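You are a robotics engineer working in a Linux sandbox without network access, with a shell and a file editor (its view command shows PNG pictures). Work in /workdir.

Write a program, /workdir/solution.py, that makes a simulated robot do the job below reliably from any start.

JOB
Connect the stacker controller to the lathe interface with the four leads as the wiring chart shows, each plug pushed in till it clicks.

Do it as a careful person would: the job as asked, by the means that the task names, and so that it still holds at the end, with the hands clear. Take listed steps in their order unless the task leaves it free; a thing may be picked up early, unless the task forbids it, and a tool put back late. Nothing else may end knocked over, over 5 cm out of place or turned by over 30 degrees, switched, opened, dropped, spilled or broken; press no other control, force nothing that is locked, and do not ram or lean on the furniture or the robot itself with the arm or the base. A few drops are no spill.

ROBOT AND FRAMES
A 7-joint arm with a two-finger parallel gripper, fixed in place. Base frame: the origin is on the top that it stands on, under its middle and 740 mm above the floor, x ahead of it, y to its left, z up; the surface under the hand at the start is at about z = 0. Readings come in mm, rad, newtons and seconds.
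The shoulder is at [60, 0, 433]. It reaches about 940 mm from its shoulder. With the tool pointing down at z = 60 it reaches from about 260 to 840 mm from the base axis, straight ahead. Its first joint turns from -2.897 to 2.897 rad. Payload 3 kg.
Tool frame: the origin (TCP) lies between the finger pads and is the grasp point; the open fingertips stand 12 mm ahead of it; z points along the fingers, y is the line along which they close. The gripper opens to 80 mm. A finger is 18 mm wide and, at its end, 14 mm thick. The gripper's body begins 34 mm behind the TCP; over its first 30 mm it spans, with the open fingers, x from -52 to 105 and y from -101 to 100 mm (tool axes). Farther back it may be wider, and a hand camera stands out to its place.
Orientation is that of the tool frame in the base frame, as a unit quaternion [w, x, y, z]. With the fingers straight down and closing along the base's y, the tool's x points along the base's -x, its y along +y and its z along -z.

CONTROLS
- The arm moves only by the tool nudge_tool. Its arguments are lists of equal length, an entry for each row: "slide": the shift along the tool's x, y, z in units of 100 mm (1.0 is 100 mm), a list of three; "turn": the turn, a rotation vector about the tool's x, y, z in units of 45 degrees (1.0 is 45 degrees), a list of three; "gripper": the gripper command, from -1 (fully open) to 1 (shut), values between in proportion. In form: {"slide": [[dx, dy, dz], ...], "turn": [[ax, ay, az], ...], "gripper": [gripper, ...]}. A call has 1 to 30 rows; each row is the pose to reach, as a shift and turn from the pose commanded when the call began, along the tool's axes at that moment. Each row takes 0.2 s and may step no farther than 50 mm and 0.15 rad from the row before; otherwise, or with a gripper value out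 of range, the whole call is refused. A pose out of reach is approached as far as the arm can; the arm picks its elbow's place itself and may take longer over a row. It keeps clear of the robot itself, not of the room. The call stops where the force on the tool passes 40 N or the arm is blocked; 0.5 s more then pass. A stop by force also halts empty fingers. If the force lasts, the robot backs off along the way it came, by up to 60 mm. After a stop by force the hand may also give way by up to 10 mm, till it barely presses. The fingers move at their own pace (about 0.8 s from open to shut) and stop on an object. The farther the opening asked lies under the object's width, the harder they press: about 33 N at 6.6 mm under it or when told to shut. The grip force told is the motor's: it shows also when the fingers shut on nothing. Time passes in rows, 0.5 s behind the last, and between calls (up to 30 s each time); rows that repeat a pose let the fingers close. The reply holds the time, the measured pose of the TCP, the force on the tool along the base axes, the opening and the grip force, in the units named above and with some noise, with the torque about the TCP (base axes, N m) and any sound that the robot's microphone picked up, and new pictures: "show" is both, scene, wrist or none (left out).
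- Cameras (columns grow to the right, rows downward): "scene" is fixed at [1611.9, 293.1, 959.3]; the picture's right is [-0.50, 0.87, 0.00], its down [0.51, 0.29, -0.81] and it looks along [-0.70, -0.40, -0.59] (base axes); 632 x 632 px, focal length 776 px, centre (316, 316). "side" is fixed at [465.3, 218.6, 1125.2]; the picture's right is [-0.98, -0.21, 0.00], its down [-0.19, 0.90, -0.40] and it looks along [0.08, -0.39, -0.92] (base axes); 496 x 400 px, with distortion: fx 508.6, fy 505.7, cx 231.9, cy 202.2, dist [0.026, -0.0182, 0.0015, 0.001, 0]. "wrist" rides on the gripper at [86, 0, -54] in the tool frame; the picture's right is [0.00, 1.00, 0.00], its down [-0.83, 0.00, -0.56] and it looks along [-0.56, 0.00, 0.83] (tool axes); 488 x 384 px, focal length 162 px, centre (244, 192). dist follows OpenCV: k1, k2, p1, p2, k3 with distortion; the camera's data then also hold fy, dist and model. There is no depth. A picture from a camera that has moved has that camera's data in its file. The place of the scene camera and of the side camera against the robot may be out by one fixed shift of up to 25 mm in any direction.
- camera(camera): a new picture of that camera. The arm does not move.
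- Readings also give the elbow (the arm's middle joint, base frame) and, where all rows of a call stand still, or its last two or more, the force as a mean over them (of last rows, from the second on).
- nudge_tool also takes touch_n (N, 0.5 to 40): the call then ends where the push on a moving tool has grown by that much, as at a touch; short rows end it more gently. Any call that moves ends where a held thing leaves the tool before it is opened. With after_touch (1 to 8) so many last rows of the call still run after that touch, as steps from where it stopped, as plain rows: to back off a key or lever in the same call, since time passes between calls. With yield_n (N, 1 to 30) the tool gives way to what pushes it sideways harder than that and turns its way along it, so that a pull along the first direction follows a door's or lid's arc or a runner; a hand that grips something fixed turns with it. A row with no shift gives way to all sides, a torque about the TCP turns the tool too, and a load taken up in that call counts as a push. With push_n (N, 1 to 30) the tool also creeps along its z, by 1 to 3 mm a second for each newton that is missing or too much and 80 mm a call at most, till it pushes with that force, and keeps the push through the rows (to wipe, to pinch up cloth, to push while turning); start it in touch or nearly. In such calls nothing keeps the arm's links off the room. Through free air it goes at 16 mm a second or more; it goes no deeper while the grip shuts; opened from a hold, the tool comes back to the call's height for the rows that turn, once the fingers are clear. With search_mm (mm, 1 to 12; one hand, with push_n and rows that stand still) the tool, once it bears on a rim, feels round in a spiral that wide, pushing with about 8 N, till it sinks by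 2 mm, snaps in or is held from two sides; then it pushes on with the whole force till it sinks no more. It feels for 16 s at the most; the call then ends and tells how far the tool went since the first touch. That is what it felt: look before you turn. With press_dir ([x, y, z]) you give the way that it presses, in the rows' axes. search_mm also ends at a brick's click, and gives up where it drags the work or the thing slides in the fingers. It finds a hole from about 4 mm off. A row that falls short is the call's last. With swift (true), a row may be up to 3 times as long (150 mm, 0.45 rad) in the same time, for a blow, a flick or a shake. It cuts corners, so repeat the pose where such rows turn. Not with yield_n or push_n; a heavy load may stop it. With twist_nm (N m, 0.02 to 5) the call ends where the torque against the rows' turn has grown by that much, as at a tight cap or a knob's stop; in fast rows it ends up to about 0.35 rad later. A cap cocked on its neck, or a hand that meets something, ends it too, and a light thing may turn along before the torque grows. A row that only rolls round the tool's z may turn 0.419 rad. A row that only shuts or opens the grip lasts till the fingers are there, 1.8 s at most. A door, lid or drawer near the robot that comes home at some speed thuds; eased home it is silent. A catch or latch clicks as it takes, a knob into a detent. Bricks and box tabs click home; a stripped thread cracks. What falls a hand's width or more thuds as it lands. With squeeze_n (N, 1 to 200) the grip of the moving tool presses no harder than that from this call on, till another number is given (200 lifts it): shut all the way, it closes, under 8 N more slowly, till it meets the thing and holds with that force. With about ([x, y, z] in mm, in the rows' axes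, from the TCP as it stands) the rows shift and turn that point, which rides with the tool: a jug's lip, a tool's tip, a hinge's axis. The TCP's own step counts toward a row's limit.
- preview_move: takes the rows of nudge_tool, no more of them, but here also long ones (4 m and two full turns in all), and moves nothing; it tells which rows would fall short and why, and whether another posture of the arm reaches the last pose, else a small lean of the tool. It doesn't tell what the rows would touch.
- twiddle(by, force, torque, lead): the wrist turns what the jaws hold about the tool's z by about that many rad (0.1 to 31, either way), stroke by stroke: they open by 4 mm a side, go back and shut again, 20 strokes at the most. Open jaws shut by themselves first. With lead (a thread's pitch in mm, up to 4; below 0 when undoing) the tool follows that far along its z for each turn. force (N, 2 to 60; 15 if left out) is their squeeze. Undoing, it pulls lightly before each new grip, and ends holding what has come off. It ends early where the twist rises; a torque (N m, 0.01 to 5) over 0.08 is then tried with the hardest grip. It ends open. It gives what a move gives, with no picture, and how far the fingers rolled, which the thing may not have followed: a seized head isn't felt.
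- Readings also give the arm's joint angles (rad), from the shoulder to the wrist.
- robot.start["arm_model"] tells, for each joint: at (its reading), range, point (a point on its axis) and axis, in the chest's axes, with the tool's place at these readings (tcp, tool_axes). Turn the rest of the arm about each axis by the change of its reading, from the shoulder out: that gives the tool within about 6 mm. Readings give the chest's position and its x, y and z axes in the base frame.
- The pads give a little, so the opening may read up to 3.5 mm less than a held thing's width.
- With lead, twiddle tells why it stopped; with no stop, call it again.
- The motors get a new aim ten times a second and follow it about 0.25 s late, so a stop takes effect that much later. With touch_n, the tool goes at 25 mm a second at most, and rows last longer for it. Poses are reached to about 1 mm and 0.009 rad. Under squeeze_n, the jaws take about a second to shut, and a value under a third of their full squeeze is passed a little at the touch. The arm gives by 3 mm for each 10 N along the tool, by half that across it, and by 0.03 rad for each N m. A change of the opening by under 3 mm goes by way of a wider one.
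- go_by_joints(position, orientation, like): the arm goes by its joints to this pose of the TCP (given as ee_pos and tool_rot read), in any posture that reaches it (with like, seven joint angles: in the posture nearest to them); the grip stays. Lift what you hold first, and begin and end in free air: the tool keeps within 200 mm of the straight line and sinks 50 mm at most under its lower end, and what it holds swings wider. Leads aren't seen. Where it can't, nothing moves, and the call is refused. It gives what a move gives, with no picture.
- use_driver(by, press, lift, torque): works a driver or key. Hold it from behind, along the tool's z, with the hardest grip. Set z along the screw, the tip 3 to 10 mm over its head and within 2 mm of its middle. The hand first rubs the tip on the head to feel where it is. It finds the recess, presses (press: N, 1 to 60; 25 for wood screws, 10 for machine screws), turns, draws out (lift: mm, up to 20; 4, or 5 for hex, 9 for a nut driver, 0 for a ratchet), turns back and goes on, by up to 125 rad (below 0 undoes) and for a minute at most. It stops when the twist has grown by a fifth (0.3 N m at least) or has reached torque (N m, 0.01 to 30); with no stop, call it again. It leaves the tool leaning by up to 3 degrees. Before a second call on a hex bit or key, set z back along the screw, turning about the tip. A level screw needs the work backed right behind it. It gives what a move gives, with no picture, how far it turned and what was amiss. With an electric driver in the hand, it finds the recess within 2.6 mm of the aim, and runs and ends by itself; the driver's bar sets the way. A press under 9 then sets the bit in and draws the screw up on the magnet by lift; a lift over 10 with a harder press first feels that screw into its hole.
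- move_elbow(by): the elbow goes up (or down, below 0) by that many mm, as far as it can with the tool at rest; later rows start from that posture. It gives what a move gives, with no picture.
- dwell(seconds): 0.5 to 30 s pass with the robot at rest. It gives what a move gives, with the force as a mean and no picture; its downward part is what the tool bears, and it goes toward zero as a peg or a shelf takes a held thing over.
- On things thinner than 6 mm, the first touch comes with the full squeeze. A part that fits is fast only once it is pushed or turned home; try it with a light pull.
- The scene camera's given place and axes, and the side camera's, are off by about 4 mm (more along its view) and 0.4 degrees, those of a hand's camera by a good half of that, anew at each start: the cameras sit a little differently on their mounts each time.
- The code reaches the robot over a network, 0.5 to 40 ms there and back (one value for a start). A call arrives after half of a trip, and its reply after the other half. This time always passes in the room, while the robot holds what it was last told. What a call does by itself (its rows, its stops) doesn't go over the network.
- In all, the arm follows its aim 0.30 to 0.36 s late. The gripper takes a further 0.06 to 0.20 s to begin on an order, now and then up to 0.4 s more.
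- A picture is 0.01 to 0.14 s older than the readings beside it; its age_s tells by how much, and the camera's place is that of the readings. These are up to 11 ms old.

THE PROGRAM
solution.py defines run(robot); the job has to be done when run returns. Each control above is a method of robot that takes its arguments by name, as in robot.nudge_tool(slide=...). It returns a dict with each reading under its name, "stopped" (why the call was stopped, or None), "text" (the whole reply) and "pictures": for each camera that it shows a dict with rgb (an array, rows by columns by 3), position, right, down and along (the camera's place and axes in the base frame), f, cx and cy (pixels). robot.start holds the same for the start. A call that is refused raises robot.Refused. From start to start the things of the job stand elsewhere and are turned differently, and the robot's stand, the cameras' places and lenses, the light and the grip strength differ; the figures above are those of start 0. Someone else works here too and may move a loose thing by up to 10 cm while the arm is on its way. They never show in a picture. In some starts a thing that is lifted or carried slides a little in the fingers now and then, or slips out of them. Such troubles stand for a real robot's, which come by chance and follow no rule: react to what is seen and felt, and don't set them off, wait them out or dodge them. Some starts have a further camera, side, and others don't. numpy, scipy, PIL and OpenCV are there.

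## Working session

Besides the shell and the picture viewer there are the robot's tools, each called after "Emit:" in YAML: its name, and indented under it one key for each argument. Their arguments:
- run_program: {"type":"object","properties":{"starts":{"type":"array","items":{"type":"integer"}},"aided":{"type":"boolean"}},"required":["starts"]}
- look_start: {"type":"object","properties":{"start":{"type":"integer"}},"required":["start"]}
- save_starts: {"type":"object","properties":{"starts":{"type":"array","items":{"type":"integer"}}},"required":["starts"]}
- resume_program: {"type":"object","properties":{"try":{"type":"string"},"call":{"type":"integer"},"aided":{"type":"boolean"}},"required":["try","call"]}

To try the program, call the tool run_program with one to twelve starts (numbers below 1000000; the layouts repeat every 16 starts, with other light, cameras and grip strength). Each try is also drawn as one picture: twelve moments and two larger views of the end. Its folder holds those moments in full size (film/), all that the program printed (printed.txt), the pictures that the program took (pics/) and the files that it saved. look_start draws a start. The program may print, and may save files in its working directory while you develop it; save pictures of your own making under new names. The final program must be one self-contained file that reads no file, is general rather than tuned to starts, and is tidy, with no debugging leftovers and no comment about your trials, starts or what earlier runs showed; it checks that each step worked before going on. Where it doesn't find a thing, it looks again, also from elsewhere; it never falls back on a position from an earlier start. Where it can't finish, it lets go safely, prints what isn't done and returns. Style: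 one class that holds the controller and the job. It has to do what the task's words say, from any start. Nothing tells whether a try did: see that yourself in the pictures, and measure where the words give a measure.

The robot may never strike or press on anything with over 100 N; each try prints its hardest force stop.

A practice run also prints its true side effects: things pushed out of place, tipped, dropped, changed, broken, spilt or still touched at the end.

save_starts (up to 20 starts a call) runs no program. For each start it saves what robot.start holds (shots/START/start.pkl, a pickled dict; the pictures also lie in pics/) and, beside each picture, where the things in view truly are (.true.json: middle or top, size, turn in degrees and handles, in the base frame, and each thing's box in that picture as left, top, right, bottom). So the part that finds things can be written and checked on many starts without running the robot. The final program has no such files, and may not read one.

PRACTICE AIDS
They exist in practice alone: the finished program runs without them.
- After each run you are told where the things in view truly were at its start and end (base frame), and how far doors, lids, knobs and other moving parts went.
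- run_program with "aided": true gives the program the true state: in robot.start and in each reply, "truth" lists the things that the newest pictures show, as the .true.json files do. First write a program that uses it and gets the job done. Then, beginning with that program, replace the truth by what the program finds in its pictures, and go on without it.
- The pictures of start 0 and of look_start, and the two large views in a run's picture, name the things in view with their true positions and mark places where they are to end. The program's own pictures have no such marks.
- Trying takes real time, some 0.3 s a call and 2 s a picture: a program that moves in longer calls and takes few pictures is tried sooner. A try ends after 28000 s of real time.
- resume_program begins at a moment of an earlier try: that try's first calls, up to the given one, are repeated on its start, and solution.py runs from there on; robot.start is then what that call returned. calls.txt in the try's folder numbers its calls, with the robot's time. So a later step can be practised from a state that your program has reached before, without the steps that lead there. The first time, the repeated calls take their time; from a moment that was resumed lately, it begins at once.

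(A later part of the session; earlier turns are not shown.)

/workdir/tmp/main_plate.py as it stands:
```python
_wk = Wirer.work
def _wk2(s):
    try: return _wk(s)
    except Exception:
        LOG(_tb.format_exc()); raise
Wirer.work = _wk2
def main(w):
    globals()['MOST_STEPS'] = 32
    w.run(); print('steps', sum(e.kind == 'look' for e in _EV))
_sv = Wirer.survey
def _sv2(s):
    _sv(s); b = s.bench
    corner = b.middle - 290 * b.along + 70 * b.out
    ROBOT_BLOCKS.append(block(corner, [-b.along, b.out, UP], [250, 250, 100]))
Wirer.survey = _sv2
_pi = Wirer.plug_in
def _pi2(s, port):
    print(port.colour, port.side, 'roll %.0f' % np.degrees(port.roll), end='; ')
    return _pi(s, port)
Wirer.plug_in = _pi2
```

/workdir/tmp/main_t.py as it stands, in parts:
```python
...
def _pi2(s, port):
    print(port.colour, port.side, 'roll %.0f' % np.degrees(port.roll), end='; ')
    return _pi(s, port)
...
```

```bash
cd /workdir; cat src/g_job.py
```

```text
# ---------------------------------------------------------------- the robot and its job

PUSH_STIFFNESS, SIDE_STIFFNESS = 2.1, 7.0
HOME_FORCE, SNAG_FORCE = 18.0, 5.0
SEATED_GAP, LOOSE_GAP, GAP_SPREAD = 2.2, 3.0, 0.9
TRAVEL_HEIGHTS = (95.0, 140.0, 200.0, 300.0)
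MOST_STEPS = 45

# Where the hand looks for the boxes from: side of the leads (degrees), height, way out from the leads, lean (degrees).
BOX_LOOKS = [(0, 140, 90, 45), (0, 140, 10, 45), (0, 200, 50, 34), (180, 200, 50, 34), (0, 140, 170, 45),
             (180, 140, 90, 45)]


class Setback(Exception):
    """A step did not work out."""


class Wirer:
    def __init__(self, robot):
        self.robot = robot
        self.arm = arm_of(robot.start)
        self.mount = np.zeros(6)
        self.width = PLUG_JAWS
        self.boxes, self.chart, self.bench, self.ports = [], None, None, []
        self.held = self.taken_at = None
        self.clicked = self.tugged = False
        self.tried = {colour: [] for colour in COLOURS}
        self.note(robot.start)

    # ------------------------------------------------------------ moving

    def note(self, reply):
        """Takes the measured pose over from a reply."""
        self.reply = reply
        self.clicked |= any(sound in str(reply.get('heard')) for sound in ('snap', 'click'))
        self.tugged |= 'pop' in str(reply.get('heard'))
        if 'left the tool' in str(reply.get('stopped')):
            self.held = self.taken_at = None
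        self.axes = Rotation.from_quat(np.roll(reply['tool_rot'], -1)).as_matrix()
        self.joints, place = np.array(reply['joint angles']), np.array(reply['ee_pos'])
        self.pose = make_pose(place, place[2], bearing(self.axes[:, 1]) + np.pi / 2,
                              np.arctan2(self.axes[2, 0], -self.axes[2, 2]), np.arcsin(self.axes[2, 1]))

    def as_rows(self, poses):
        turns = Rotation.from_matrix(self.axes.T @ tool_axes(poses)).as_rotvec()
        return {'slide': ((poses[:, :3] - self.pose[:3]) @ self.axes / 100).tolist(),
                'turn': (turns / (np.pi / 4)).tolist(), 'gripper': [1 - self.width / 40] * len(poses)}

    def follow(self, rows, hold=0, **options):
        """Runs the rows. Returns whether a touch ended them, where one was asked for."""
        rows = np.vstack([rows] + [rows[-1]] * hold)
        for part in np.array_split(rows, -(-len(rows) // 22)):
            self.note(self.robot.nudge_tool(**self.as_rows(part), **options))
            if self.reply['stopped'] and options:
                return True
            if self.reply['stopped'] or 'out of reach' in self.reply['text']:
                raise Setback(f"the arm fell short: {self.reply['stopped'] or 'out of reach'}")
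        return False

    def move(self, goal, step=SLOW, hold=0, **options):
        return self.follow(line(self.pose, goal, step), hold, **options)

    def stay(self, rows=3, **options):
        still = [[0.0, 0.0, 0.0]] * rows
        self.note(self.robot.nudge_tool(slide=still, turn=still, gripper=[1 - self.width / 40] * rows, **options))
        if self.reply['stopped'] and not options:
            raise Setback(f"the hand was stopped: {self.reply['stopped']}")

    def settle(self, goal):
        """Goes the last bit to the goal and corrects what is left."""
        for _ in range(3):
            self.move(goal, hold=1)
            if np.linalg.norm(self.pose[:3] - goal[:3]) < 0.7:
                return

    def set_jaws(self, width):
        self.width = width
        self.stay()
        return self.reply['opening']

    def things(self):
        """The boxes, the chart and the seated plugs as obstacles."""
        found = [upright_block(at_height(box.middle, 0), box.facing, BOX_DEPTH, BOX_WIDTH, BOX_HEIGHT)
                 for box in self.boxes]
        if self.chart:
            right, up = chart_axes(self.chart.facing)
            corner = self.chart.foot + 8 * level(self.chart.facing) - (CHART_WIDTH / 2 + 15) * right
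            found.append(block(corner, [right, up, np.cross(up, right)], [CHART_WIDTH + 30, CHART_LENGTH + 15, 180]))
        return found + [plug_block(port) for port in self.ports if port.seated]

    def obstacles(self):
        return ROBOT_BLOCKS + self.things()

    def routes(self, start, goal, step):
        """Ways from start to goal, up, across and down, that are clear of everything."""
        obstacles = self.obstacles()
        needed = min(clearance(np.array([start, goal]), obstacles).min() - 2, 8)
        for height in TRAVEL_HEIGHTS:
            for bulge in (0, 70):
                across = line(raised(start, height), raised(goal, height), step, bulge)
                rows = np.vstack([line(start, raised(start, height), step / 2), across,
                                  line(raised(goal, height), goal, step / 2)])
                if clearance(across, obstacles).min() > 15 and clearance(rows, obstacles).min() > needed:
                    yield rows

    def suits(self, rows):
        """Whether the arm can follow the rows from its present posture with room to spare."""
        now = ease_along(self.arm, self.joints, [self.pose], self.things())
        return ease_along(self.arm, self.joints, rows, self.things()) > np.clip(now - 0.02, 0, 0.07)

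    def in_reach(self, rows):
        """Whether the arm can follow the rows at all, as the robot itself tells."""
        fewer = rows[np.linspace(0, len(rows) - 1, min(len(rows), 30)).round().astype(int)]
        return 'every row is in reach' in self.robot.preview_move(**self.as_rows(fewer))['text']

    def glide(self, goal, step=FAST, then=()):
        """Goes to the goal in rows if the arm's posture suits them and the rows that are to follow."""
        for rows in self.routes(self.pose, goal, step):
            if self.suits([*rows, *then]):
                self.follow(rows, hold=1)
                return True
        return False

    def way_up(self, height):
        """Rows that lift the hand to this height, if need be on a slant, or None."""
        obstacles = self.obstacles()
        needed = min(clearance(self.pose, obstacles) - 2, 8)
        ways = [line(self.pose, raised(stepped(self.pose, step), height), FAST / 2) for step in fan((80, 160))]
        ways = [rows for rows in ways if clearance(rows, obstacles).min() > needed]
        return next(chain(filter(self.suits, ways), filter(self.in_reach, ways)), None)

    def swing(self, goal, then=()):
        """Goes over the goal by the joints, into a posture that suits the rows to follow, and down to it."""
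        def clear_from(joints):
            path = [forward(self.arm, q) for q in np.linspace(joints, posture, 20)]
            return all(hand_clearance(at.place, at.axes, obstacles) > 25 and at.place[2] > height - 45 for at in path)

        obstacles = self.obstacles()
        for height, out in ((160, 0), (240, 0), (160, 90), (240, 90), (320, 120)):
            over = raised(stepped(goal, out * level(bearing(goal[:3] - SHOULDER))), height)
            descent = line(over, goal, FAST / 2)
            if reach_margin(over) < -10 or clearance(descent, obstacles).min() < 2:
                continue
            posture = best_posture(self.arm, np.array([over, *descent, *then]), self.things())
            rise = None if posture is None else self.way_up(height)
            if rise is None or not clear_from(step_toward(self.arm, self.joints, rise[-1], 20)[0]):
                continue
            self.follow(rise)
            if clear_from(self.joints) and self.go_by_joints(over, posture):
                self.move(goal, FAST / 2, hold=1)
                return True
        return False

    def go_by_joints(self, goal, posture):
        """Returns False, and stays, where the robot refuses."""
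        turn = np.roll(Rotation.from_matrix(tool_axes(goal)).as_quat(), 1).tolist()
        try:
            self.note(self.robot.go_by_joints(position=goal[:3].tolist(), orientation=turn, like=posture.tolist()))
        except self.robot.Refused:
            return False
        if self.reply['stopped']:
            raise Setback(f"the arm was stopped: {self.reply['stopped']}")
        return True

    def reach(self, goal, then=()):
        """Takes the empty hand to the goal. Returns False, and stays, where there is no clear way."""
        if reach_margin(goal, TIGHT_SPAN) < -10 or clearance(goal, self.obstacles()) < 2:
            return False
        return self.glide(goal, FAST, then) or self.swing(goal, then)

    def travel(self, goals):
        """Takes the empty hand to the first of the goals that it can reach, if need be with no room to spare."""
        if any(self.reach(goal) for goal in goals):
            return
        ways = (rows for goal in goals if clearance(goal, self.obstacles()) > 8
                for rows in self.routes(self.pose, goal, FAST))
        rows = next(filter(self.in_reach, ways), None)
        if rows is None:
            raise Setback('no clear way to where the hand has to go')
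        self.follow(rows, hold=1)

    def back_off(self):
        """Takes the empty hand out from the boxes, so that a loop that leans on the fingers lies down again."""
        bench = self.bench
        along = (self.pose[:3] - bench.middle) @ bench.along
        for out, aside in product((240, 190), (along / 2, 0, 100, -100)):
            goal = make_pose(bench.middle + aside * bench.along + out * bench.out, 110, *self.pose[3:5])
            if clearance(goal, self.obstacles()) > 15 and self.glide(goal):
                return

    # ------------------------------------------------------------ looking

    def look(self):
        return remounted(make_view(self.robot.camera(camera='wrist')['pictures']['wrist']), self.mount)

    def look_down(self, point, z, heading, lean=34):
        """A picture of the table from over the point, or from as near there as the arm gets."""
        out = level(bearing(point - SHOULDER))
        span = (point - SHOULDER) @ out
        point = point + (np.clip(span, 370, 700) - span) * out
        self.travel([make_pose(point + d * out, z, heading, np.radians(lean))
                     for d in (0, 40, -40, 80, -80, 130, -130)])
        return self.look()

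    def find_leads_area(self, scene):
        area = find_work_area(scene)
        for azimuth in np.radians([0, 60, 120, -60, -120]):
            if not area:
                area = find_work_area(self.look_down(SHOULDER + 450 * level(azimuth), 340, azimuth - np.pi / 2))
        if not area:
            raise Setback('the leads were not found')
        return area

    def find_boxes(self, area, facing):
        """Finds the boxes beside the leads and measures them. Returns a picture of each box's face."""
        for turn, z, out, lean in BOX_LOOKS:
            way = facing + np.radians(turn)
            try:
                views = [self.look_down(area.middle + along * area.along + out * level(way), z, way + np.pi, lean)
                         for along in (-130, 180)]
                rows = find_socket_rows(views, area.middle - 150 * level(way), way)
                if rows:
                    self.boxes = rows
                    return self.measure_boxes(way)
            except Setback as setback:
                print(f'Looking again: {setback}.')
        raise Setback('the boxes were not found')

    def look_over(self, box, aside):
        middle = box.middle + 40 * level(box.facing) + aside * box_across(box)
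        self.travel([make_pose(middle + d * box_across(box), z, box.facing, 0)
                     for z in (130, 160) for d in (0, -40, 40)])
        return self.look()

    def look_before(self, box, aside):
        middle, out = box.middle + aside * box_across(box), level(box.facing)
        self.travel([make_pose(middle + d * out, z, box.facing + np.pi + np.radians(turn), np.radians(lean))
                     for d, z, lean in ((130, 62, 50), (130, 90, 42), (105, 100, 34)) for turn in (0, 25, -25)])
        return self.look()

    def measure_boxes(self, facing):
        """Fits the boxes and the camera's mount to close pictures, and returns one of each box's face."""
        views = [self.look_over(box, 0) for box in self.boxes]
        rows = find_socket_rows(views, (self.boxes[0].middle + self.boxes[1].middle) / 2, facing)
        if not rows or any(np.linalg.norm(row.middle - box.middle) > 25 for row, box in zip(rows, self.boxes)):
            raise Setback('the sockets are not where they seemed to be')
        for aside in (0, 30, -30):
            views += [self.look_over(box, aside) for box in self.boxes if aside]
            faces = [self.look_before(box, aside) for box in self.boxes[::-1]][::-1]
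            views += faces
            fit = fit_boxes(views, self.boxes)
            if fit and fit.spread < 0.45:
                self.mount, self.boxes = fit.mount, fit.boxes
                return [remounted(face, self.mount) for face in faces]
        raise Setback('the sockets could not be measured')

    def look_for_chart(self, turn):
        facing, middle = bearing(self.bench.out), self.bench.middle + 10 * turn * self.bench.along
        if self.chart:
            facing, middle = self.chart.facing, self.chart.foot + 80 * chart_axes(self.chart.facing)[0]
        sides = facing + np.radians([turn, turn + 20, turn + 40, turn - 30])
        self.travel([make_pose(middle + d * level(side), 170, side + np.pi, np.radians(lean))
                     for lean in (60, 50) for d in (170, 230, 300) for side in sides])
        return self.look()

    def read_chart(self, scene, faces):
        """Lists the eight sockets with the colour that belongs in each."""
        labels = [socket_words(face, box) for face, box in zip(faces, self.boxes)]
        colours, likeness = np.zeros((4, 4)), np.zeros((2, 4, 4))
        sightings = [(scene, self.chart)] if self.chart else []
        for turn in (15, 45, -15):
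            view = self.look_for_chart(turn)
            chart = find_chart(view, self.bench.middle, bearing(self.bench.out))
            if chart:
                self.chart = chart
                sightings.append((view, chart))
            for seen_in, seen in sightings:
                bars, words = chart_rows(seen_in, seen)
                colours += bars
                likeness += [[[word_likeness(word, label) for label in row] for word in words] for row in labels]
            sightings = []
            lathe = int(np.argmax([scores.max(axis=1).sum() for scores in likeness]))
            (tints, tint_lead), (names, name_lead) = best_pairing(colours), best_pairing(likeness[lathe])
            if tint_lead > 0.5 and name_lead > 0.25:
                break
        if min(tint_lead, name_lead) < 0.1:
            raise Setback('the wiring chart could not be read')
        for row in range(4):
            for side, box, k in (('stacker', self.boxes[1 - lathe], row), ('lathe', self.boxes[lathe], names[row])):
                self.ports.append(Record(colour=list(COLOURS)[tints[row]], side=side, hole=sockets_of(box)[k],
< truncated lines 293-339 >
....look_down(place, 215, heading, 28) for place in places]
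        leads = self.leads_in(views)
        unclear = [end.rear for lead in sorted(leads, key=lambda lead: not lead.seated) for end in lead.ends
                   if not end.seen or finger_gap(lead.fixed, plug_grasp(end, LEANS[0]), PLUG_JAWS) < 5]
        unclear += [bench.middle + 400 * bench.out for lead in leads if not lead.ends]
        for point in unclear[:2]:
            with suppress(Setback):
                views.append(self.look_down(point + 60 * bench.out, 160, heading, 28))
        return self.leads_in(views) if unclear else leads

    # ------------------------------------------------------------ handling a lead

    def aim(self, plan):
        """Looks from just over the planned grasp. Returns the corrected grasp, and the plug if it is one."""
        colour, spot, view, plug = plan.lead.colour, plan.spot, self.look(), None
        right = level(spot.heading - np.pi / 2)
        grid = plane_grid(at_height(spot.point, spot.radius), right, level(spot.heading), 140, 140, MAP_STEP)
        tops = self.colour_maps(view, grid)
        if plan.port:
            near = [p for p in distinct(find_plugs(tops[colour], grid))
                    if np.linalg.norm(p.rear - plan.plug.rear) < 25 and p.axis @ plan.plug.axis > 0.8]
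            plug = near and fit_plug(view, colour, near[0], (5, 5, 0.2))
            if not plug:
                raise Setback(f'the {colour} plug is not where it was seen')
            grasp = plug_grasp(plug, plan.grasp[4])
        else:
            profile = tops[colour][32:39, 25:46].mean(axis=0)
            if profile.max() < 0.25:
                raise Setback(f'the {colour} lead is not where it was seen')
            middle = np.median(np.flatnonzero(profile > profile.max() / 2))
            grasp = stepped(plan.grasp, MAP_STEP * (middle - len(profile) // 2) * right)
        gap = finger_gap(covered(tops, grid, set(COLOURS) - {colour}), grasp, plan.jaws)
        if clearance(grasp, self.obstacles()) < 1 or (gap < -1.5 and not plan.crowded):
            raise Setback(f'there is no room for the fingers at the {colour} lead')
        if plan.jaws == PLUG_JAWS:
            grasp[2] += 2 * CABLE_RADIUS if gap < 0 else 0.8
        return grasp, plug

    def take(self, plan):
        """Lowers the fingers to the table and, unless they are to sweep the lead along, shuts them on it."""
        grasp, plug = self.aim(plan)
        self.width = plan.jaws
        self.settle(shifted(grasp, up=17))
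        touched = self.move(grasp, step=1.5, hold=1, touch_n=3)
        if touched and self.pose[2] > plan.grasp[2] + (5.6 if plan.jaws == PLUG_JAWS else 2):
            raise Setback('the fingers landed on something')
        if touched or self.pose[2] < grasp[2] - 0.4:
            self.move(shifted(self.pose, up=0.8), hold=1)
        least, most = (0.8, 5.5) if plan.spot.link else (10, 15)
        if plan.jaws and not least < self.set_jaws(0) < most:
            raise Setback(f'the fingers did not get hold of the {plan.lead.colour} lead')
        self.taken_at = self.pose
        if plug:
            self.note_held(plug)

    def note_held(self, plug):
        """Notes where a plug sits in the fingers, which centre it as they shut."""
        rear, axis = (plug.rear - self.pose[:3]) @ self.axes, plug.axis @ self.axes
        self.held = Record(rear=rear * [1, 0, 1], axis=unit(axis * [1, 0, 1]))

    def carry(self, rows):
        """Takes the held lead along the rows. Where it catches on something, the hand goes back."""
        way = np.vstack([self.pose, rows])
        if not self.follow(rows, hold=1, touch_n=SNAG_FORCE):
            return
        if self.taken_at is None:
            raise Setback('the lead slipped out of the fingers')
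        self.tugged = True
        done = np.linalg.norm((way - self.pose) * np.repeat([1, 100], 3), axis=1).argmin()
        self.follow(through(self.pose, way[:max(done, 1)][::-1][:3], CARRY))
        raise Setback('the lead caught on something')

    def held_plug(self):
        if not self.held:
            raise Setback('the plug slipped out of the fingers')
        return Record(rear=self.pose[:3] + self.axes @ self.held.rear, axis=self.axes @ self.held.axis)

    def measure_held(self, colour):
        """Sees whether the plug has shifted in the fingers."""
        view = self.look()
        plug = fit_plug(view, colour, self.held_plug(), (6, 0.05, 0.002))
        if not plug:
            raise Setback(f'the {colour} plug does not sit right in the fingers')
        sight = view.place - plug.rear - COLOUR_END * plug.axis
        self.held = Record(rear=(plug.rear - self.pose[:3]) @ self.axes, axis=plug.axis @ self.axes,
                           sight=sight @ self.axes * [1, 0, 1] / (sight @ plug.axis))

    def let_go(self):
        """Lays down what the hand holds where it is, and draws the open fingers back so that no loop stays on them."""
        if self.taken_at is not None:
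            with suppress(Setback):
                self.move(np.r_[self.pose[:2], self.taken_at[2] + 1, self.pose[3:]], step=4, touch_n=3)
        self.held = self.taken_at = None
        if not self.width:
            self.set_jaws(min(self.reply['opening'] + 9, 80))
        if self.pose[2] < TRAVEL_HEIGHTS[0]:
            back = stepped(self.pose, -50 * self.axes[:, 2])
            self.move(back if clearance(back, self.obstacles()) > 3 else shifted(self.pose, up=40))
        self.width = PLUG_JAWS

    def depth_in(self, port):
        plug = self.held_plug()
        return (port.hole - plug.rear - PLUG_LENGTH * plug.axis) @ level(port.facing)

    def push(self, way, **options):
        """Moves on by this much along the held plug, giving way to a load from the side."""
        axis = self.held_plug().axis
        aside = (self.force() + self.push_force() * axis) / SIDE_STIFFNESS
        self.move(stepped(self.pose, way * axis + aside), step=2, hold=2, **options)

    def force(self):
        return np.array(self.reply.get('mean force', self.reply['ft_force']))

    def push_force(self):
        return -self.force() @ self.held_plug().axis

    def enter(self, port):
        """Brings the plug's nose into the socket, feeling for the hole where it meets the rim.
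        A plug that meets the box early sits nearer to the camera, along its line of sight, than it seemed."""
        for rise in (0, 0, 6, -6):
            self.settle(pose_for_plug(self.held, port, -10, rise))
            self.push(15, touch_n=10)
            if self.depth_in(port) < -1.5:
                self.held.rear -= self.depth_in(port) * self.held.sight
            elif self.depth_in(port) < 2:
                self.stay(push_n=9, search_mm=5, press_dir=self.held.axis.tolist())
            if self.depth_in(port) > 2:
                return
            self.push(-12)
        raise Setback(f'the {port.colour} plug did not enter its socket')

    def push_home(self, port):
        """Pushes the plug in till it clicks, harder if it doesn't at first, and eases off."""
        for force in (HOME_FORCE, 1.5 * HOME_FORCE):
            if not self.clicked:
                self.push(NOSE_LENGTH - self.depth_in(port) + (force - self.push_force()) / PUSH_STIFFNESS)
        self.push(1 - self.push_force() / PUSH_STIFFNESS)
        port.clicked |= self.clicked

    def leave_plug(self):
        self.held = self.taken_at = None
        self.set_jaws(PLUG_JAWS)
        self.move(shifted(self.pose, ahead=-8, up=40))
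        self.back_off()

    def plug_in(self, port):
        """Puts the held plug into its socket. One that stays in there without a click is looked at next."""
        self.measure_held(port.colour)
        if clearance(pose_for_plug(self.held, port, NOSE_LENGTH), self.obstacles()) < 2:
            raise Setback(f'the hand has no room to push the {port.colour} plug home')
        self.clicked = port.clicked = False
        self.enter(port)
        try:
            self.push_home(port)
        finally:
            port.seated = port.clicked or not self.held or self.depth_in(port) > NOSE_LENGTH / 2
            self.tugged |= not port.clicked
        if not port.seated:
            raise Setback(f'the {port.colour} plug jammed in its socket')
        self.leave_plug()

    def grip_in_socket(self, port, gap):
        grasp = socket_grasp(port, gap)
        self.settle(shifted(grasp, up=20))
        if self.move(grasp, step=4, hold=1, touch_n=4) or not 10 < self.set_jaws(0) < 15:
            raise Setback(f'the fingers did not get hold of the {port.colour} plug in its socket')
        self.note_held(seated_plug(port, gap))

    def unplug(self, port):
        """Pulls the plug straight out. Should it have to be laid down, that is to be in the open."""
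        self.grip_in_socket(port, 0)
        self.tugged = True
        self.push(-2 * NOSE_LENGTH)
        port.seated = False
        self.taken_at = table_grasp(self.bench.middle + 260 * self.bench.out, *self.pose[3:5])

    def carry_out(self, plan):
        if plan.plug:
            self.take(plan)
        else:
            self.unplug(plan.port)
        self.carry(through(self.pose, plan.stops, CARRY))
        if plan.port:
            plan.port.stage = plan.stops[-1]
            self.plug_in(plan.port)
        else:
            self.let_go()

    def press_again(self, port, gap):
        """Takes hold of a plug that stands this far out of its socket and pushes it home."""
        grasp = socket_grasp(port, gap)
        above = shifted(grasp, ahead=-8, up=40)
        if not self.reach(above, then=through(above, [grasp, shifted(grasp, ahead=gap + NOSE_LENGTH)], SLOW)):
            raise Setback(f'the hand cannot get to the {port.colour} plug in its socket')
        self.clicked = False
        self.grip_in_socket(port, gap)
        port.pressed = True
        self.push_home(port)
        self.leave_plug()

    def recover(self):
        """Puts back what the hand still holds and rises."""
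        if self.reply['opening'] < 0.8:
            self.held = self.taken_at = None
        with suppress(Setback):
            if self.taken_at is not None and np.linalg.norm(self.pose[:2] - self.taken_at[:2]) > 10:
                if self.held and any(self.depth_in(port) > -25 for port in self.ports):
                    self.move(shifted(self.pose, ahead=-25), step=4)
                ways = self.routes(self.pose, shifted(self.taken_at, up=25), CARRY)
                for rows in islice(filter(self.suits, ways), 1):
                    self.carry(rows)
        with suppress(Setback):
            self.let_go()

    # ------------------------------------------------------------ the job

    def gaps_at(self, box):
        """The box's ports that should hold a plug, each with how far it stands out, or None where none shows."""
        out = level(box.facing)
        ports = [port for port in self.ports if port.seated and np.linalg.norm(port.hole - box.middle) < BOX_WIDTH / 2]
        gaps = [None] * len(ports)
        for aside, z in ((0, 135), (45, 150), (-45, 150)):
            if None in gaps:
                view = self.look_down(box.middle + 110 * out + aside * box_across(box), z, box.facing + np.pi, 30)
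                gaps = [gap_at(view, port) if gap is None else gap for port, gap in zip(ports, gaps)]
                self.back_off()
        return ports, gaps

    def check_seats(self):
        """Looks at the plugs that were pushed home and sees to loose ones. Returns whether all were in order."""
        in_order = True
        for box in self.boxes:
            ports, gaps = self.gaps_at(box)
            measured = [gap for gap in gaps if gap is not None]
            most = min(SEATED_GAP, np.median(measured) + GAP_SPREAD) if measured else SEATED_GAP
            for port, gap in zip(ports, gaps):
                if gap is None:
                    port.seated = in_order = False
                elif gap > LOOSE_GAP or (not port.pressed and (gap > most or not port.clicked)):
                    self.press_again(port, gap)
                    in_order = False
        self.tugged = not in_order
        return in_order

    def rise_clear(self):
        """Lifts the hand higher than a plugged lead can stand, feeling for one that hangs on it."""
        rows = self.way_up(TRAVEL_HEIGHTS[-1])
        if rows is not None and self.follow(rows, touch_n=3):
            self.tugged = True
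            self.back_off()
            raise Setback('a lead hung on the hand')

    def step(self):
        """Looks at the leads and carries out the best plan that the arm can follow."""
        for port in self.ports:
            port.pressed = False
        obstacles = self.obstacles()
        plans = [plan for lead in self.see_leads()
                 for plan in plan_for(lead, self.ports, self.tried[lead.colour], self.bench, obstacles)]
        for plan in sorted(plans, key=lambda plan: plan.cost):
            tried, above = self.tried[plan.lead.colour], shifted(plan.grasp, up=40)
            home = [shifted(plan.stops[-1], ahead=STAGE_GAP + 2 * NOSE_LENGTH)] if plan.port else []
            plan.begun = self.reach(above, then=through(above, [plan.grasp, *plan.stops, *home], FAST))
            tried.append(plan)
            if plan.begun:
                self.carry_out(plan)
                if plan.port and plan.plug:
                    tried.clear()
                return
        raise Setback('none of the free plugs can be got hold of')

    def work(self):
        """Does the job. Returns whether every plug was seen to be home at the end."""
        self.survey()
        for _ in range(MOST_STEPS):
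            try:
                if not (self.tugged or all(port.seated for port in self.ports)):
                    self.step()
                elif self.check_seats() and all(port.seated for port in self.ports):
                    self.rise_clear()
                    return True
            except (Setback, self.robot.Refused) as setback:
                print(f'Trying again: {setback}.')
                self.recover()
        return False

    def give_up(self):
        """Lets go of anything still held, lifts the hand clear and tells what is left to do."""
        if not self.ports:
            print('Not done: no lead is connected.')
            return
        with suppress(Setback, self.robot.Refused):
            self.let_go()
            self.back_off()
            self.rise_clear()
        missing = [f'the {port.colour} lead at the {port.side}' for port in self.ports if not port.seated]
        print(f"Not done: {', '.join(missing) or 'the last check that every plug is home and the hand is free'}.")

    def run(self):
        try:
            if self.work():
                print('All four leads are connected as the chart shows.')
                return
        except Exception as trouble:
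            print(f'Stopped: {trouble}.')
        self.give_up()


def run(robot):
    Wirer(robot).run()
```

```bash
cd /workdir; sed -i 's/port\.roll/port.stage[5]/' tmp/main_plate.py tmp/main_t.py; grep -n "roll" src/*.py | head -30; tmp/build.sh main_t; sed -n 288,345p src/g_job.py
```

```text
src/a_base.py:1:"""Wires the stacker controller to the lathe interface as the wiring chart shows.
src/e_room.py:4:# A pose is [x, y, z, heading, lean, roll]: the TCP, the bearing of the hand's camera side, how far
src/e_room.py:5:# the fingers lean that way from straight down, and how far the hand is rolled over to its left.
src/e_room.py:13:def make_pose(point, z, heading, lean, roll=0.0):
src/e_room.py:17:    return np.stack(np.broadcast_arrays(point[..., 0], point[..., 1], z, heading, lean, roll), axis=-1)
src/e_room.py:33:    ahead, lean, roll = level(pose[..., 3]), pose[..., 4:5], pose[..., 5:]
src/e_room.py:34:    up = UP * np.cos(roll) + np.cross(UP, ahead) * np.sin(roll)
src/e_sarm.py:62:        for roll in (0.0, -1.5, 1.5):
src/e_sarm.py:63:            seed = [azimuth - 0.6 * swivel, 0.5, swivel, 2.2, roll, 0.7, np.pi + azimuth - rows[0, 3] - 0.8 * roll]
src/f_plan.py:16:# Yaw, lean and roll, in degrees, with which the hand may take a lead to shift it.
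src/f_plan.py:21:def table_grasp(point, heading, lean, roll=0.0):
src/f_plan.py:23:    z = 12 * np.cos(lean) + 9 * np.abs(np.sin(lean)) + 25 * np.abs(np.sin(roll)) + 1
src/f_plan.py:24:    return make_pose(point, z, heading, lean, roll)
src/f_plan.py:36:    """The pose that holds a plug a little before its socket, rolled about the plug where that gives more room."""
src/f_plan.py:223:        yaws, leans, rolls = np.radians(2 * (CABLE_TILTS if link else PLUG_TILTS)).T
src/f_plan.py:224:        grasps = table_grasp(point, spot.heading + yaws + np.repeat([0, np.pi], len(yaws) // 2), leans, rolls)
src/f_plan.py:226:        ease = np.minimum(room, 25) + 2 * np.minimum(gap, 6) - 50 * np.abs(yaws) - 10 * leans - 100 * np.abs(rolls)
src/g_job.py:41:        self.axes = Rotation.from_quat(np.roll(reply['tool_rot'], -1)).as_matrix()
src/g_job.py:158:        turn = np.roll(Rotation.from_matrix(tool_axes(goal)).as_quat(), 1).tolist()
built
        if min(tint_lead, name_lead) < 0.1:
            raise Setback('the wiring chart could not be read')
        for row in range(4):
            for side, box, k in (('stacker', self.boxes[1 - lathe], row), ('lathe', self.boxes[lathe], names[row])):
                self.ports.append(Record(colour=list(COLOURS)[tints[row]], side=side, hole=sockets_of(box)[k],
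                                         facing=box.facing, stage=None, seated=False, clicked=False, pressed=False))

    def survey(self):
        scene = make_view(self.robot.start['pictures']['scene'])
        area = self.find_leads_area(scene)
        side = np.cross(UP, area.along)
        facing = bearing(side * np.sign(side @ (scene.place - area.middle)))
        self.chart = find_chart(scene, area.middle, facing)
        faces = self.find_boxes(area, facing)
        near, far = (at_height(box.middle, 0) for box in self.boxes)
        self.bench = Record(middle=(near + far) / 2, along=unit(far - near),
                            out=unit(level(self.boxes[0].facing) + level(self.boxes[1].facing)))
        self.read_chart(scene, faces)

    def colour_maps(self, view, grid):
        """Each lead's colour on a grid over the table, without what stands on it."""
        shown = ~hidden(view.place, grid, self.things())
        return {colour: sample(view, image, grid) * shown for colour, image in colour_images(view.rgb).items()}

    def leads_in(self, views):
        """The leads that still have a free end, as these views show them."""
        bench, leads = self.bench, []
        grid = plane_grid(bench.middle + 220 * bench.out + PLUG_RADIUS * UP, bench.along,
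                          np.cross(UP, bench.along), 1300, 680, MAP_STEP)
        maps = [self.colour_maps(view, grid) for view in views]
        tops = {colour: np.max([m[colour] for m in maps], axis=0) for colour in COLOURS}
        nearest = np.argmin([np.linalg.norm(grid - view.place, axis=2) for view in views], axis=0)
        steepest = {colour: np.choose(nearest, [m[colour] for m in maps]) for colour in COLOURS}
        plugged = {port.colour for port in self.ports if port.seated}
        shown = {colour: steepest[colour] if colour in plugged else tops[colour] for colour in COLOURS}
        for colour in COLOURS:
            ports, seated = ([port for port in self.ports if port.colour == colour and port.seated == state]
                             for state in (False, True))
            if ports:
                plugs = distinct([plug for m in maps for plug in find_plugs(m[colour], grid)])
                others = set(COLOURS) - {colour}
                leads.append(Record(colour=colour, ports=ports, seated=seated, own=covered(tops, grid, {colour}, 0.25),
                                    others=covered(shown, grid, others), fixed=covered(shown, grid, others & plugged),
                                    ends=free_ends(tops[colour], grid, plugs, seated)))
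        return leads

    def see_leads(self):
        """Looks the table over, and again from nearer where a plug does not show or lies among plugged leads."""
        bench, heading = self.bench, bearing(-self.bench.out)
        places = [bench.middle + along * bench.along + 310 * bench.out for along in (-170, 180)]
        places.sort(key=lambda place: np.linalg.norm(place - self.pose[:3]))
        views = [self.look_down(place, 215, heading, 28) for place in places]
        leads = self.leads_in(views)
        unclear = [end.rear for lead in sorted(leads, key=lambda lead: not lead.seated) for end in lead.ends
                   if not end.seen or finger_gap(lead.fixed, plug_grasp(end, LEANS[0]), PLUG_JAWS) < 5]
        unclear += [bench.middle + 400 * bench.out for lead in leads if not lead.ends]
        for point in unclear[:2]:
            with suppress(Setback):
```

```bash
cd /workdir; cat src/f_plan.py
```

```text
# ---------------------------------------------------------------- planning
# A plan holds a spot on a lead, the grasp there and its opening (none for a sweep), the stops that
# the hand then passes, a cost, and the port if it ends at one.

LEANS, ROLLS = np.radians([25, 35]), np.radians([0, 8, -8, 15, -15, 22, -22, 29, -29])
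GRIP_AT = 19.0
PLUG_JAWS, CABLE_JAWS = 22.0, 14.0
STAGE_GAP = 35.0
STIFF_PART, LIMP_PART, HANGING_HEIGHT = 75.0, 465.0, 550.0
SPRING_BACK = 0.5  # The share of a cable's bend by which it turns its plug back once that is let go.
ZONE_ALONG, ZONE_OUT, SWEEP_OUT = 430.0, 420.0, 130.0
SHIFT_COST, CROWDED_COST, REDO_COST, BLOCKING_COST = 90.0, 75.0, 260.0, 600.0

# Yaw, lean and roll, in degrees, with which the hand may take a lead to shift it.
PLUG_TILTS = [(0, 0, 0), (0, 25, 0), (0, 35, 0), (0, 0, 10), (0, 0, -10)]
CABLE_TILTS = [(0, 0, 0), (0, 25, 0), (0, 35, 0), (20, 0, 0), (-20, 0, 0), (20, 25, 0), (-20, 25, 0)]


def table_grasp(point, heading, lean, roll=0.0):
    """The pose over a point with the fingertips just above the table."""
    z = 12 * np.cos(lean) + 9 * np.abs(np.sin(lean)) + 25 * np.abs(np.sin(roll)) + 1
    return make_pose(point, z, heading, lean, roll)


def plug_grasp(plug, lean):
    return table_grasp(plug.rear + GRIP_AT * plug.axis, bearing(plug.axis), lean)


def room_for(poses, obstacles, nearest=EASY_SPAN):
    return np.minimum(clearance(poses, obstacles) - 4, reach_margin(poses, nearest))


def stage_pose(port, lean, obstacles):
    """The pose that holds a plug a little before its socket, rolled about the plug where that gives more room."""
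    place = port.hole + (STAGE_GAP + PLUG_LENGTH - GRIP_AT) * level(port.facing)
    rise = np.cos(ROLLS[:, None]) * UP - np.sin(ROLLS[:, None]) * box_across(port)
    stages = stepped(make_pose(place, SOCKET_Z, port.facing + np.pi, lean, ROLLS), 9 * rise)
    room = np.min([room_for(stepped(stages, up * UP), obstacles, TIGHT_SPAN) for up in (0, 45)], axis=0)
    homes = stepped(stages, -(STAGE_GAP + NOSE_LENGTH) * level(port.facing))
    return stages[np.argmax(np.minimum(room, 10) - 20 * np.abs(ROLLS) - 100 * (clearance(homes, obstacles) < 3))]


def plug_block(port):
    """The room that a plug takes up in this socket."""
    return upright_block(at_height(port.hole, 0), port.facing, -50, 16, SOCKET_Z + 8)


def has_room(port, obstacles):
    """Whether the hand can bring a plug before this socket and push it home."""
    stage = stage_pose(port, LEANS[0], obstacles)
    return clearance(np.linspace(stage, shifted(stage, ahead=STAGE_GAP + NOSE_LENGTH), 6), obstacles).min() > 3


def blocks_others(lead, ports, obstacles):
    """Whether this lead's plugs, once in, would leave the hand no room at a socket that is still free."""
    later = obstacles + [plug_block(port) for port in lead.ports]
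    return any(has_room(port, obstacles) and not has_room(port, later)
               for port in ports if not port.seated and port.colour != lead.colour)


def pose_for_plug(held, port, depth, rise=0.0):
    """The pose that brings the tip of the plug in the hand this deep into the socket, in line with it."""
    tip = port.hole - depth * level(port.facing) + rise * UP
    heading = port.facing + np.pi + np.arcsin(held.axis[1])
    pose = make_pose(tip, 0, heading, np.arctan2(held.axis[2], held.axis[0]), port.stage[5])
    pose[:3] = tip - tool_axes(pose) @ (held.rear + PLUG_LENGTH * held.axis)
    return pose


def socket_grasp(port, gap):
    """The pose that holds a plug standing this far out of its socket."""
    return shifted(port.stage, ahead=STAGE_GAP + NOSE_LENGTH - gap)


def covered(tops, grid, colours, share=0.4):
    """The points that leads of these colours cover in the maps, for looking up."""
    return cKDTree(grid[np.max([top * (name in colours) for name, top in tops.items()], axis=0) > share][:, :2])


def finger_gap(others, poses, jaws):
    """How far fingers this wide apart, and a plug's nose before them, stay from the points of other leads."""
    outline = [(ahead, left) for ahead in (-9, 2, 13) for left in np.linspace(-jaws / 2 - 14, jaws / 2 + 14, 9)]
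    outline = np.array(outline + [(ahead, left) for ahead in (20, 28) for left in (-3, 3)] * (jaws == PLUG_JAWS))
    ahead, left = level(poses[..., None, 3]), level(poses[..., None, 3] + np.pi / 2)
    points = poses[..., None, :3] + outline[:, :1] * ahead + outline[:, 1:] * left
    return others.query(points[..., :2], distance_upper_bound=60)[0].min(axis=-1).clip(max=60) - 2.5


def free_ends(top, grid, plugs, seated):
    """A lead's free ends, each with the cable's line from there on, whether its plug was recognised or not."""
    def from_plug(plug):
        cable = trace_cable(top, grid, plug.rear[None], bearing(-plug.axis[None]), CABLE_LENGTH)
        return Record(rear=plug.rear, axis=plug.axis, cable=cable, seen=True)

    def from_cable(cable):
        axis = unit(cable[0] - cable[1])
        faint = [p for p in plugs if p.score > 0.75 and np.linalg.norm(p.rear - cable[0]) < 55 and p.axis @ axis > 0.8]
        return from_plug(faint[0]) if faint else Record(rear=cable[0], axis=axis, cable=cable, seen=False)

    clear = [p for p in plugs
             if p.score > 0.9 + sum(0.12 for port in seated if np.linalg.norm(p.rear - port.hole) < 130)]
    ends = [from_plug(plug) for plug in clear[:2 - len(seated)]]
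    if seated and not ends:
        starts = at_height(seated[0].hole, PLUG_RADIUS) + 90 * level(seated[0].facing) + fan((8, 16, 24, 32))
        cable = trace_cable(top, grid, starts, np.full(len(starts), seated[0].facing), CABLE_LENGTH - 40)
        ends = [from_cable(cable[::-1])]
    if not ends and top.max() > 0.3:
        thickest = grid.reshape(-1, 3)[cv2.GaussianBlur(top, (0, 0), 2).argmax()]
        ends = [from_cable(trace_cable(top, grid, np.tile(thickest, (6, 1)), np.arange(6.0), CABLE_LENGTH))]
    return ends + [from_cable(ends[0].cable[::-1])] if len(ends) == 1 and not seated else ends


def spots_along(lead, end, count):
    """Places where the lead shows: its plug at this end, then points of its cable, link by link."""
    cable = end.cable
    plug = Record(link=0, point=end.rear + GRIP_AT * end.axis, heading=bearing(end.axis), radius=PLUG_RADIUS)
    spots = [Record(link=i, point=cable[i], heading=bearing(cable[i - 1] - cable[i + 1]), radius=CABLE_RADIUS)
             for i in range(2, count) if lead.own.query(cable[i, :2])[0] < 3]
    return [plug] + spots if end.seen else spots


def outside_zone(points, bench):
    """How far the points lie outside the part of the table before the boxes where leads are to stay."""
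    along, out = ((points[..., :3] - bench.middle) @ way for way in (bench.along, bench.out))
    return np.max([np.abs(along) - ZONE_ALONG, out - ZONE_OUT, -out], axis=0)


def awkwardness(plugs, doubt, lead, bench, obstacles):
    """How hard it is to pick up plugs that lie like these, give or take the doubt."""
    grasps = plug_grasp(plugs, LEANS[0])
    room, gap = room_for(grasps, obstacles), finger_gap(lead.others, grasps, PLUG_JAWS)
    return (1.5 * np.clip(doubt - room, 0, 150) + 60 * (room < 0) + np.maximum(doubt / 2 - gap, 0) + 25 * (gap < 1)
            + 3 * np.maximum(outside_zone(plugs.rear, bench), 0))


def leash(z):
    """How far from under the hand's stiff end of a lead its other plug can lie."""
    return np.sqrt(np.maximum(LIMP_PART ** 2 - (0.9 * z) ** 2, 1))


def towed(plug, ways):
    """Where a plug comes to lie when the lead's other plug is carried along each of the ways."""
    rear = np.tile(plug.rear, (len(ways), 1))
    nose = rear + PLUG_LENGTH * plug.axis
    for hand in np.moveaxis(ways, 1, 0):
        anchor = hand[:, :3] - STIFF_PART * level(hand[:, 3])
        anchor[:, 2] = rear[:, 2]
        away = np.linalg.norm(rear - anchor, axis=1)
        rear = anchor + (rear - anchor) * np.minimum(leash(hand[:, 2]) / away, 1)[:, None]
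        nose = rear + PLUG_LENGTH * level(bearing(nose - rear))
    return Record(rear=rear, axis=(nose - rear) / PLUG_LENGTH)


def fan(distances):
    """Level steps of these lengths in all directions, and no step."""
    return np.vstack([0 * UP] + [d * level(np.radians(np.arange(0, 360, 22.5))) for d in distances])


def pose_over(stage, obstacles):
    """The pose from which the hand comes down before a socket."""
    overs = [shifted(stage, *step) for step in ((-25, 60, 0), (0, 45, 0), (0, 45, 60), (0, 45, -60))]
    return max(overs, key=lambda over: min(room_for(over, obstacles), 10))


def carrying_stops(grasp, stage, other, obstacles):
    """Choices of stops from a grasp to before a socket: low ones, and high ones that tow the other plug."""
    outward = level(bearing((grasp + stage)[:3] / 2 - SHOULDER))
    lift, over = shifted(grasp, up=45), pose_over(stage, obstacles)
    between = lift + np.array([[0.2], [0.65]]) * (over - lift)
    stops = [[lift, *(raised(stop, z) for stop in stepped(between, bow * outward)), over, stage]
             for z in (110, 180) for bow in (0, 60, 130)]
    for z in (260, 360, 440) if other else ():
        toward = unit(other.rear - at_height(grasp, PLUG_RADIUS))
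        peel = raised(stepped(grasp, 0.8 * (leash(0) - leash(z)) * toward), z)
        stops += [[lift, peel, stepped(peel, step), over, stage] for step in fan((70, 140, 220, 300, 400))
                  if level(bearing(other.rear - peel[:3] - step)) @ other.axis > 0]
    return np.array(stops)


def plan_connections(lead, end, bench, obstacles):
    """Ways to carry this end's plug to its socket that leave the other plug where it can be picked up."""
    other = next((other for other in lead.ends if other is not end), None)
    port = max(lead.ports, key=lambda port: port.hole @ (end.rear - end.cable[-1]))
    plans = []
    for grasp in (plug_grasp(end, lean) for lean in LEANS):
        room, gap = room_for(grasp, obstacles), finger_gap(lead.others, grasp, PLUG_JAWS)
        if not end.seen or room < 0:
            continue
        stops = carrying_stops(grasp, stage_pose(port, grasp[4], obstacles), other, obstacles)
        shares = np.linspace(0, 1, 9)[1:, None]
        ways = (stops[:, :-1, None] * (1 - shares) + stops[:, 1:, None] * shares).reshape(len(stops), -1, 6)
        cost = 0.03 * np.linalg.norm(np.diff(stops[..., :3], axis=1), axis=2).sum(axis=1) + 40 * (grasp[4] - LEANS[0])
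        cost += max(15 - room, 0) + 2 * max(6 - gap, 0) + CROWDED_COST * (gap < 0)
        if other:
            plugs = towed(other, ways)
            doubt = np.minimum(8 + 0.5 * np.linalg.norm(plugs.rear - other.rear, axis=1), 60)
            cost += awkwardness(plugs, doubt, lead, bench, obstacles) + 40 * (not other.seen) * (doubt < 30)
            cost += 0.15 * np.maximum(350 - np.linalg.norm(plugs.rear - port.hole, axis=1), 0)
        cost += 0.3 * np.maximum(-reach_margin(ways).min(axis=1), 0)
        usable = (reach_margin(ways, TIGHT_SPAN).min(axis=1) > 0) & (outside_zone(stops[:, 2], bench) < 50)
        best = [i for i in np.argsort(cost) if usable[i]][:30]
        best = [i for i in best if clearance(ways[i], obstacles).min() > 2]
        plans += [Record(lead=lead, plug=end, spot=spots_along(lead, end, 1)[0], grasp=grasp, jaws=PLUG_JAWS, port=port,
                         crowded=gap < 0, stops=stops[i], cost=cost[i]) for i in best[:4] + best[6:15:4]]
    return plans


def plan_shifts(lead, end, bench, obstacles):
    """Ways to take the lead at or near this end and lay the end where its plug can be picked up."""
    steps = np.repeat(fan((40, 75, 110, 150, 200, 260)), 5, axis=0)
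    turns = np.resize(np.radians([-50, -25, 0, 25, 50]), len(steps))
    effort, plans = SHIFT_COST + 37 + 0.12 * np.linalg.norm(steps, axis=1), []
    for other in lead.ends:
        if np.linalg.norm(other.rear - end.rear) > 0.85 * CABLE_LENGTH:
            along = unit(other.rear - end.rear)
            dragged = Record(rear=other.rear + 0.8 * np.outer(steps @ along, along), axis=other.axis)
            trouble = awkwardness(dragged, 30, lead, bench, obstacles)
            effort += 0.4 * (trouble - trouble[0]) + 0.2 * np.maximum(steps @ along, 0)
    for spot in spots_along(lead, end, 18):
        point, link, jaws = spot.point, spot.link, CABLE_JAWS if spot.link else PLUG_JAWS
        yaws, leans, rolls = np.radians(2 * (CABLE_TILTS if link else PLUG_TILTS)).T
        grasps = table_grasp(point, spot.heading + yaws + np.repeat([0, np.pi], len(yaws) // 2), leans, rolls)
        room, gap = room_for(grasps, obstacles), finger_gap(lead.others, grasps, jaws)
        ease = np.minimum(room, 25) + 2 * np.minimum(gap, 6) - 50 * np.abs(yaws) - 10 * leans - 100 * np.abs(rolls)
        ease -= CROWDED_COST * (gap < 0) * (4 if link else 0.7)
        for k in [k for k in np.argsort(-ease) if room[k] > 0][:2]:
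            goals = stepped(grasps[k], steps) + np.outer(turns, np.arange(6) == 3)
            inward = end.cable[min(link + 12, len(end.cable) - 1)]
            bend = wrap(bearing(point + steps - inward) - bearing(point - inward) - turns)
            lasting = turns if link else turns + SPRING_BACK * bend
            plugs = Record(rear=point + steps + Rotation.from_rotvec(np.outer(lasting, UP)).apply(end.rear - point),
                           axis=level(bearing(end.axis) + lasting))
            sideways = np.abs(steps @ level(spot.heading + np.pi / 2)) + link * LINK * np.abs(turns)
            cost = effort - ease[k] + awkwardness(plugs, 30 + 2 * link, lead, bench, obstacles) + 2 * link
            cost += 30 * bend ** 2 + 0.5 * sideways * (link / 10) ** 2
            cost += np.maximum(4 - finger_gap(lead.others, goals, jaws), 0)
            cost += 80 * (finger_gap(lead.fixed, np.linspace(grasps[k], goals, 9)[3:], jaws).min(axis=0) < 0)
            usable = (room_for(goals, obstacles) > 10) & (np.linalg.norm(plugs.rear - end.rear, axis=1) > 35)
            for port in lead.seated:
                usable &= np.linalg.norm(point + steps - port.hole, axis=1) < CABLE_LENGTH - link * LINK - 10
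            for i in [i for i in np.argsort(cost) if usable[i]][:10]:
                stops = np.array([shifted(grasps[k], up=65), shifted(goals[i], up=65), shifted(goals[i], up=15)])
                if clearance(through(grasps[k], stops, SLOW), obstacles).min() > 3:
                    plans.append(Record(lead=lead, plug=end, spot=spot, grasp=grasps[k], jaws=jaws, port=None,
                                        crowded=gap[k] < 0, stops=stops, cost=cost[i]))
                    break
    return plans


def plan_sweeps(lead, end, bench, obstacles):
    """Ways to draw a lead that lies too close along the boxes away from them, with the shut fingers."""
    gain, plans = SWEEP_OUT - (end.rear - bench.middle) @ bench.out, []
    trouble = awkwardness(Record(rear=end.rear + gain * bench.out, axis=end.axis), 0, lead, bench, obstacles)
    for spot, (turn, leans) in product(spots_along(lead, end, 14), ((0, [0, -12, -24]), (np.pi, [25, 34]))):
        out = (spot.point - bench.middle) @ bench.out
        if min(gain, SWEEP_OUT - out) < 25 or abs(level(spot.heading) @ bench.out) > 0.5:
            continue
        leans, yaws = np.radians(np.meshgrid(leans, [0, 20, -20])).reshape(2, -1)
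        behind = spot.radius * (1 + np.abs(leans)) + 13 + 14 * np.abs(yaws) - 10 * np.abs(leans)
        starts = table_grasp(spot.point - np.outer(behind, bench.out), bearing(bench.out) + turn + yaws, leans)
        goals = stepped(starts, np.outer(SWEEP_OUT - out + behind, bench.out))
        room = np.minimum(room_for(starts, obstacles), room_for(goals, obstacles))
        ease = np.minimum(room, 10) - 20 * np.abs(leans) - 5 * np.abs(yaws)
        for k in [k for k in np.argsort(-ease) if room[k] > 0][:1]:
            way = line(starts[k], goals[k], SLOW)
            cost = SHIFT_COST + 55 + trouble - ease[k] + 4 * abs(spot.link - 2)
            cost += 40 * (finger_gap(lead.others, starts[k], 0) < 0)
            cost += 15 * (finger_gap(lead.others, way, 0).min() < 0) + 120 * (finger_gap(lead.fixed, way, 0).min() < 0)
            plans.append(Record(lead=lead, plug=end, spot=spot, grasp=starts[k], jaws=0.0, port=None,
                                crowded=True, stops=goals[k, None], cost=cost))
    return plans


def plan_redoing(lead, port, tried, bench, obstacles):
    """Ways to pull the plug out of this port, lift the lead till its free end hangs clear of the others,
    set that end down in the open and plug the lead in again."""
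    grasp, stage = socket_grasp(port, 0), port.stage
    over, plans = pose_over(stage, obstacles), []
    for along, out in product((-100, 20, 140, 260), (280, 380)):
        high = make_pose(bench.middle + along * bench.along + out * bench.out, HANGING_HEIGHT, *stage[3:5])
        if room_for(line(over, high, FAST), obstacles, TIGHT_SPAN).min() > 0:
            away = at_height(shifted(high, ahead=-STIFF_PART)[:3] - over[:3], 0)
            rear = at_height(over, PLUG_RADIUS) + min(np.linalg.norm(away), leash(0)) * unit(away)
            cost = REDO_COST + awkwardness(Record(rear=rear, axis=unit(away)), 60, lead, bench, obstacles) / 4
            cost += 0.2 * max(320 - (rear - bench.middle) @ bench.out, 0)
            cost += 60 * sum(not old.plug and np.linalg.norm(old.stops[2, :3] - high[:3]) < 110 for old in tried)
            plans.append(Record(lead=lead, plug=None, grasp=grasp, port=port, cost=cost,
                                stops=np.array([stage, over, high, over, stage])))
    return plans


def plan_for(lead, ports, tried, bench, obstacles):
    """The ways to go on with a lead. Those like ones already tried cost more. Half connected leads
    come first, then those with no room for the hand at either plug, then those close before the sockets;
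    last come those whose plugs would bar another socket."""
    def repeats(plan):
        begun = [old.begun for old in tried
                 if (old.port is None) == (plan.port is None) and np.linalg.norm(plan.grasp[:2] - old.grasp[:2]) < 30]
        return begun.count(True) + min(begun.count(False), 2)

    plans = [plan for end in lead.ends for plan in plan_connections(lead, end, bench, obstacles)]
    if not any(plan.cost < SHIFT_COST and not repeats(plan) for plan in plans):
        stuck = [end for end in lead.ends
                 if all(plan.plug is not end or plan.crowded or repeats(plan) for plan in plans)]
        plans += [plan for end in stuck for planner in (plan_shifts, plan_sweeps)
                  for plan in planner(lead, end, bench, obstacles)]
        plans += [plan for port in lead.seated for plan in plan_redoing(lead, port, tried, bench, obstacles)]
    cramped = all(room_for(plug_grasp(end, lean), obstacles) < 0 for end in lead.ends for lean in LEANS)
    blocking = blocks_others(lead, ports, obstacles)
    for plan in plans:
        if not (lead.seated or cramped):
            offsets = plan.plug.cable - bench.middle
            nearness = np.maximum(offsets @ bench.out, np.abs(offsets @ bench.along) - BOX_WIDTH)
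            plan.cost += 1.5 * min(np.quantile(nearness, 0.25), 150)
        plan.cost += 70 * repeats(plan)
        plan.cost += BLOCKING_COST * blocking if plan.port else 25 * sum(not old.port and old.begun for old in tried)
    return plans
```

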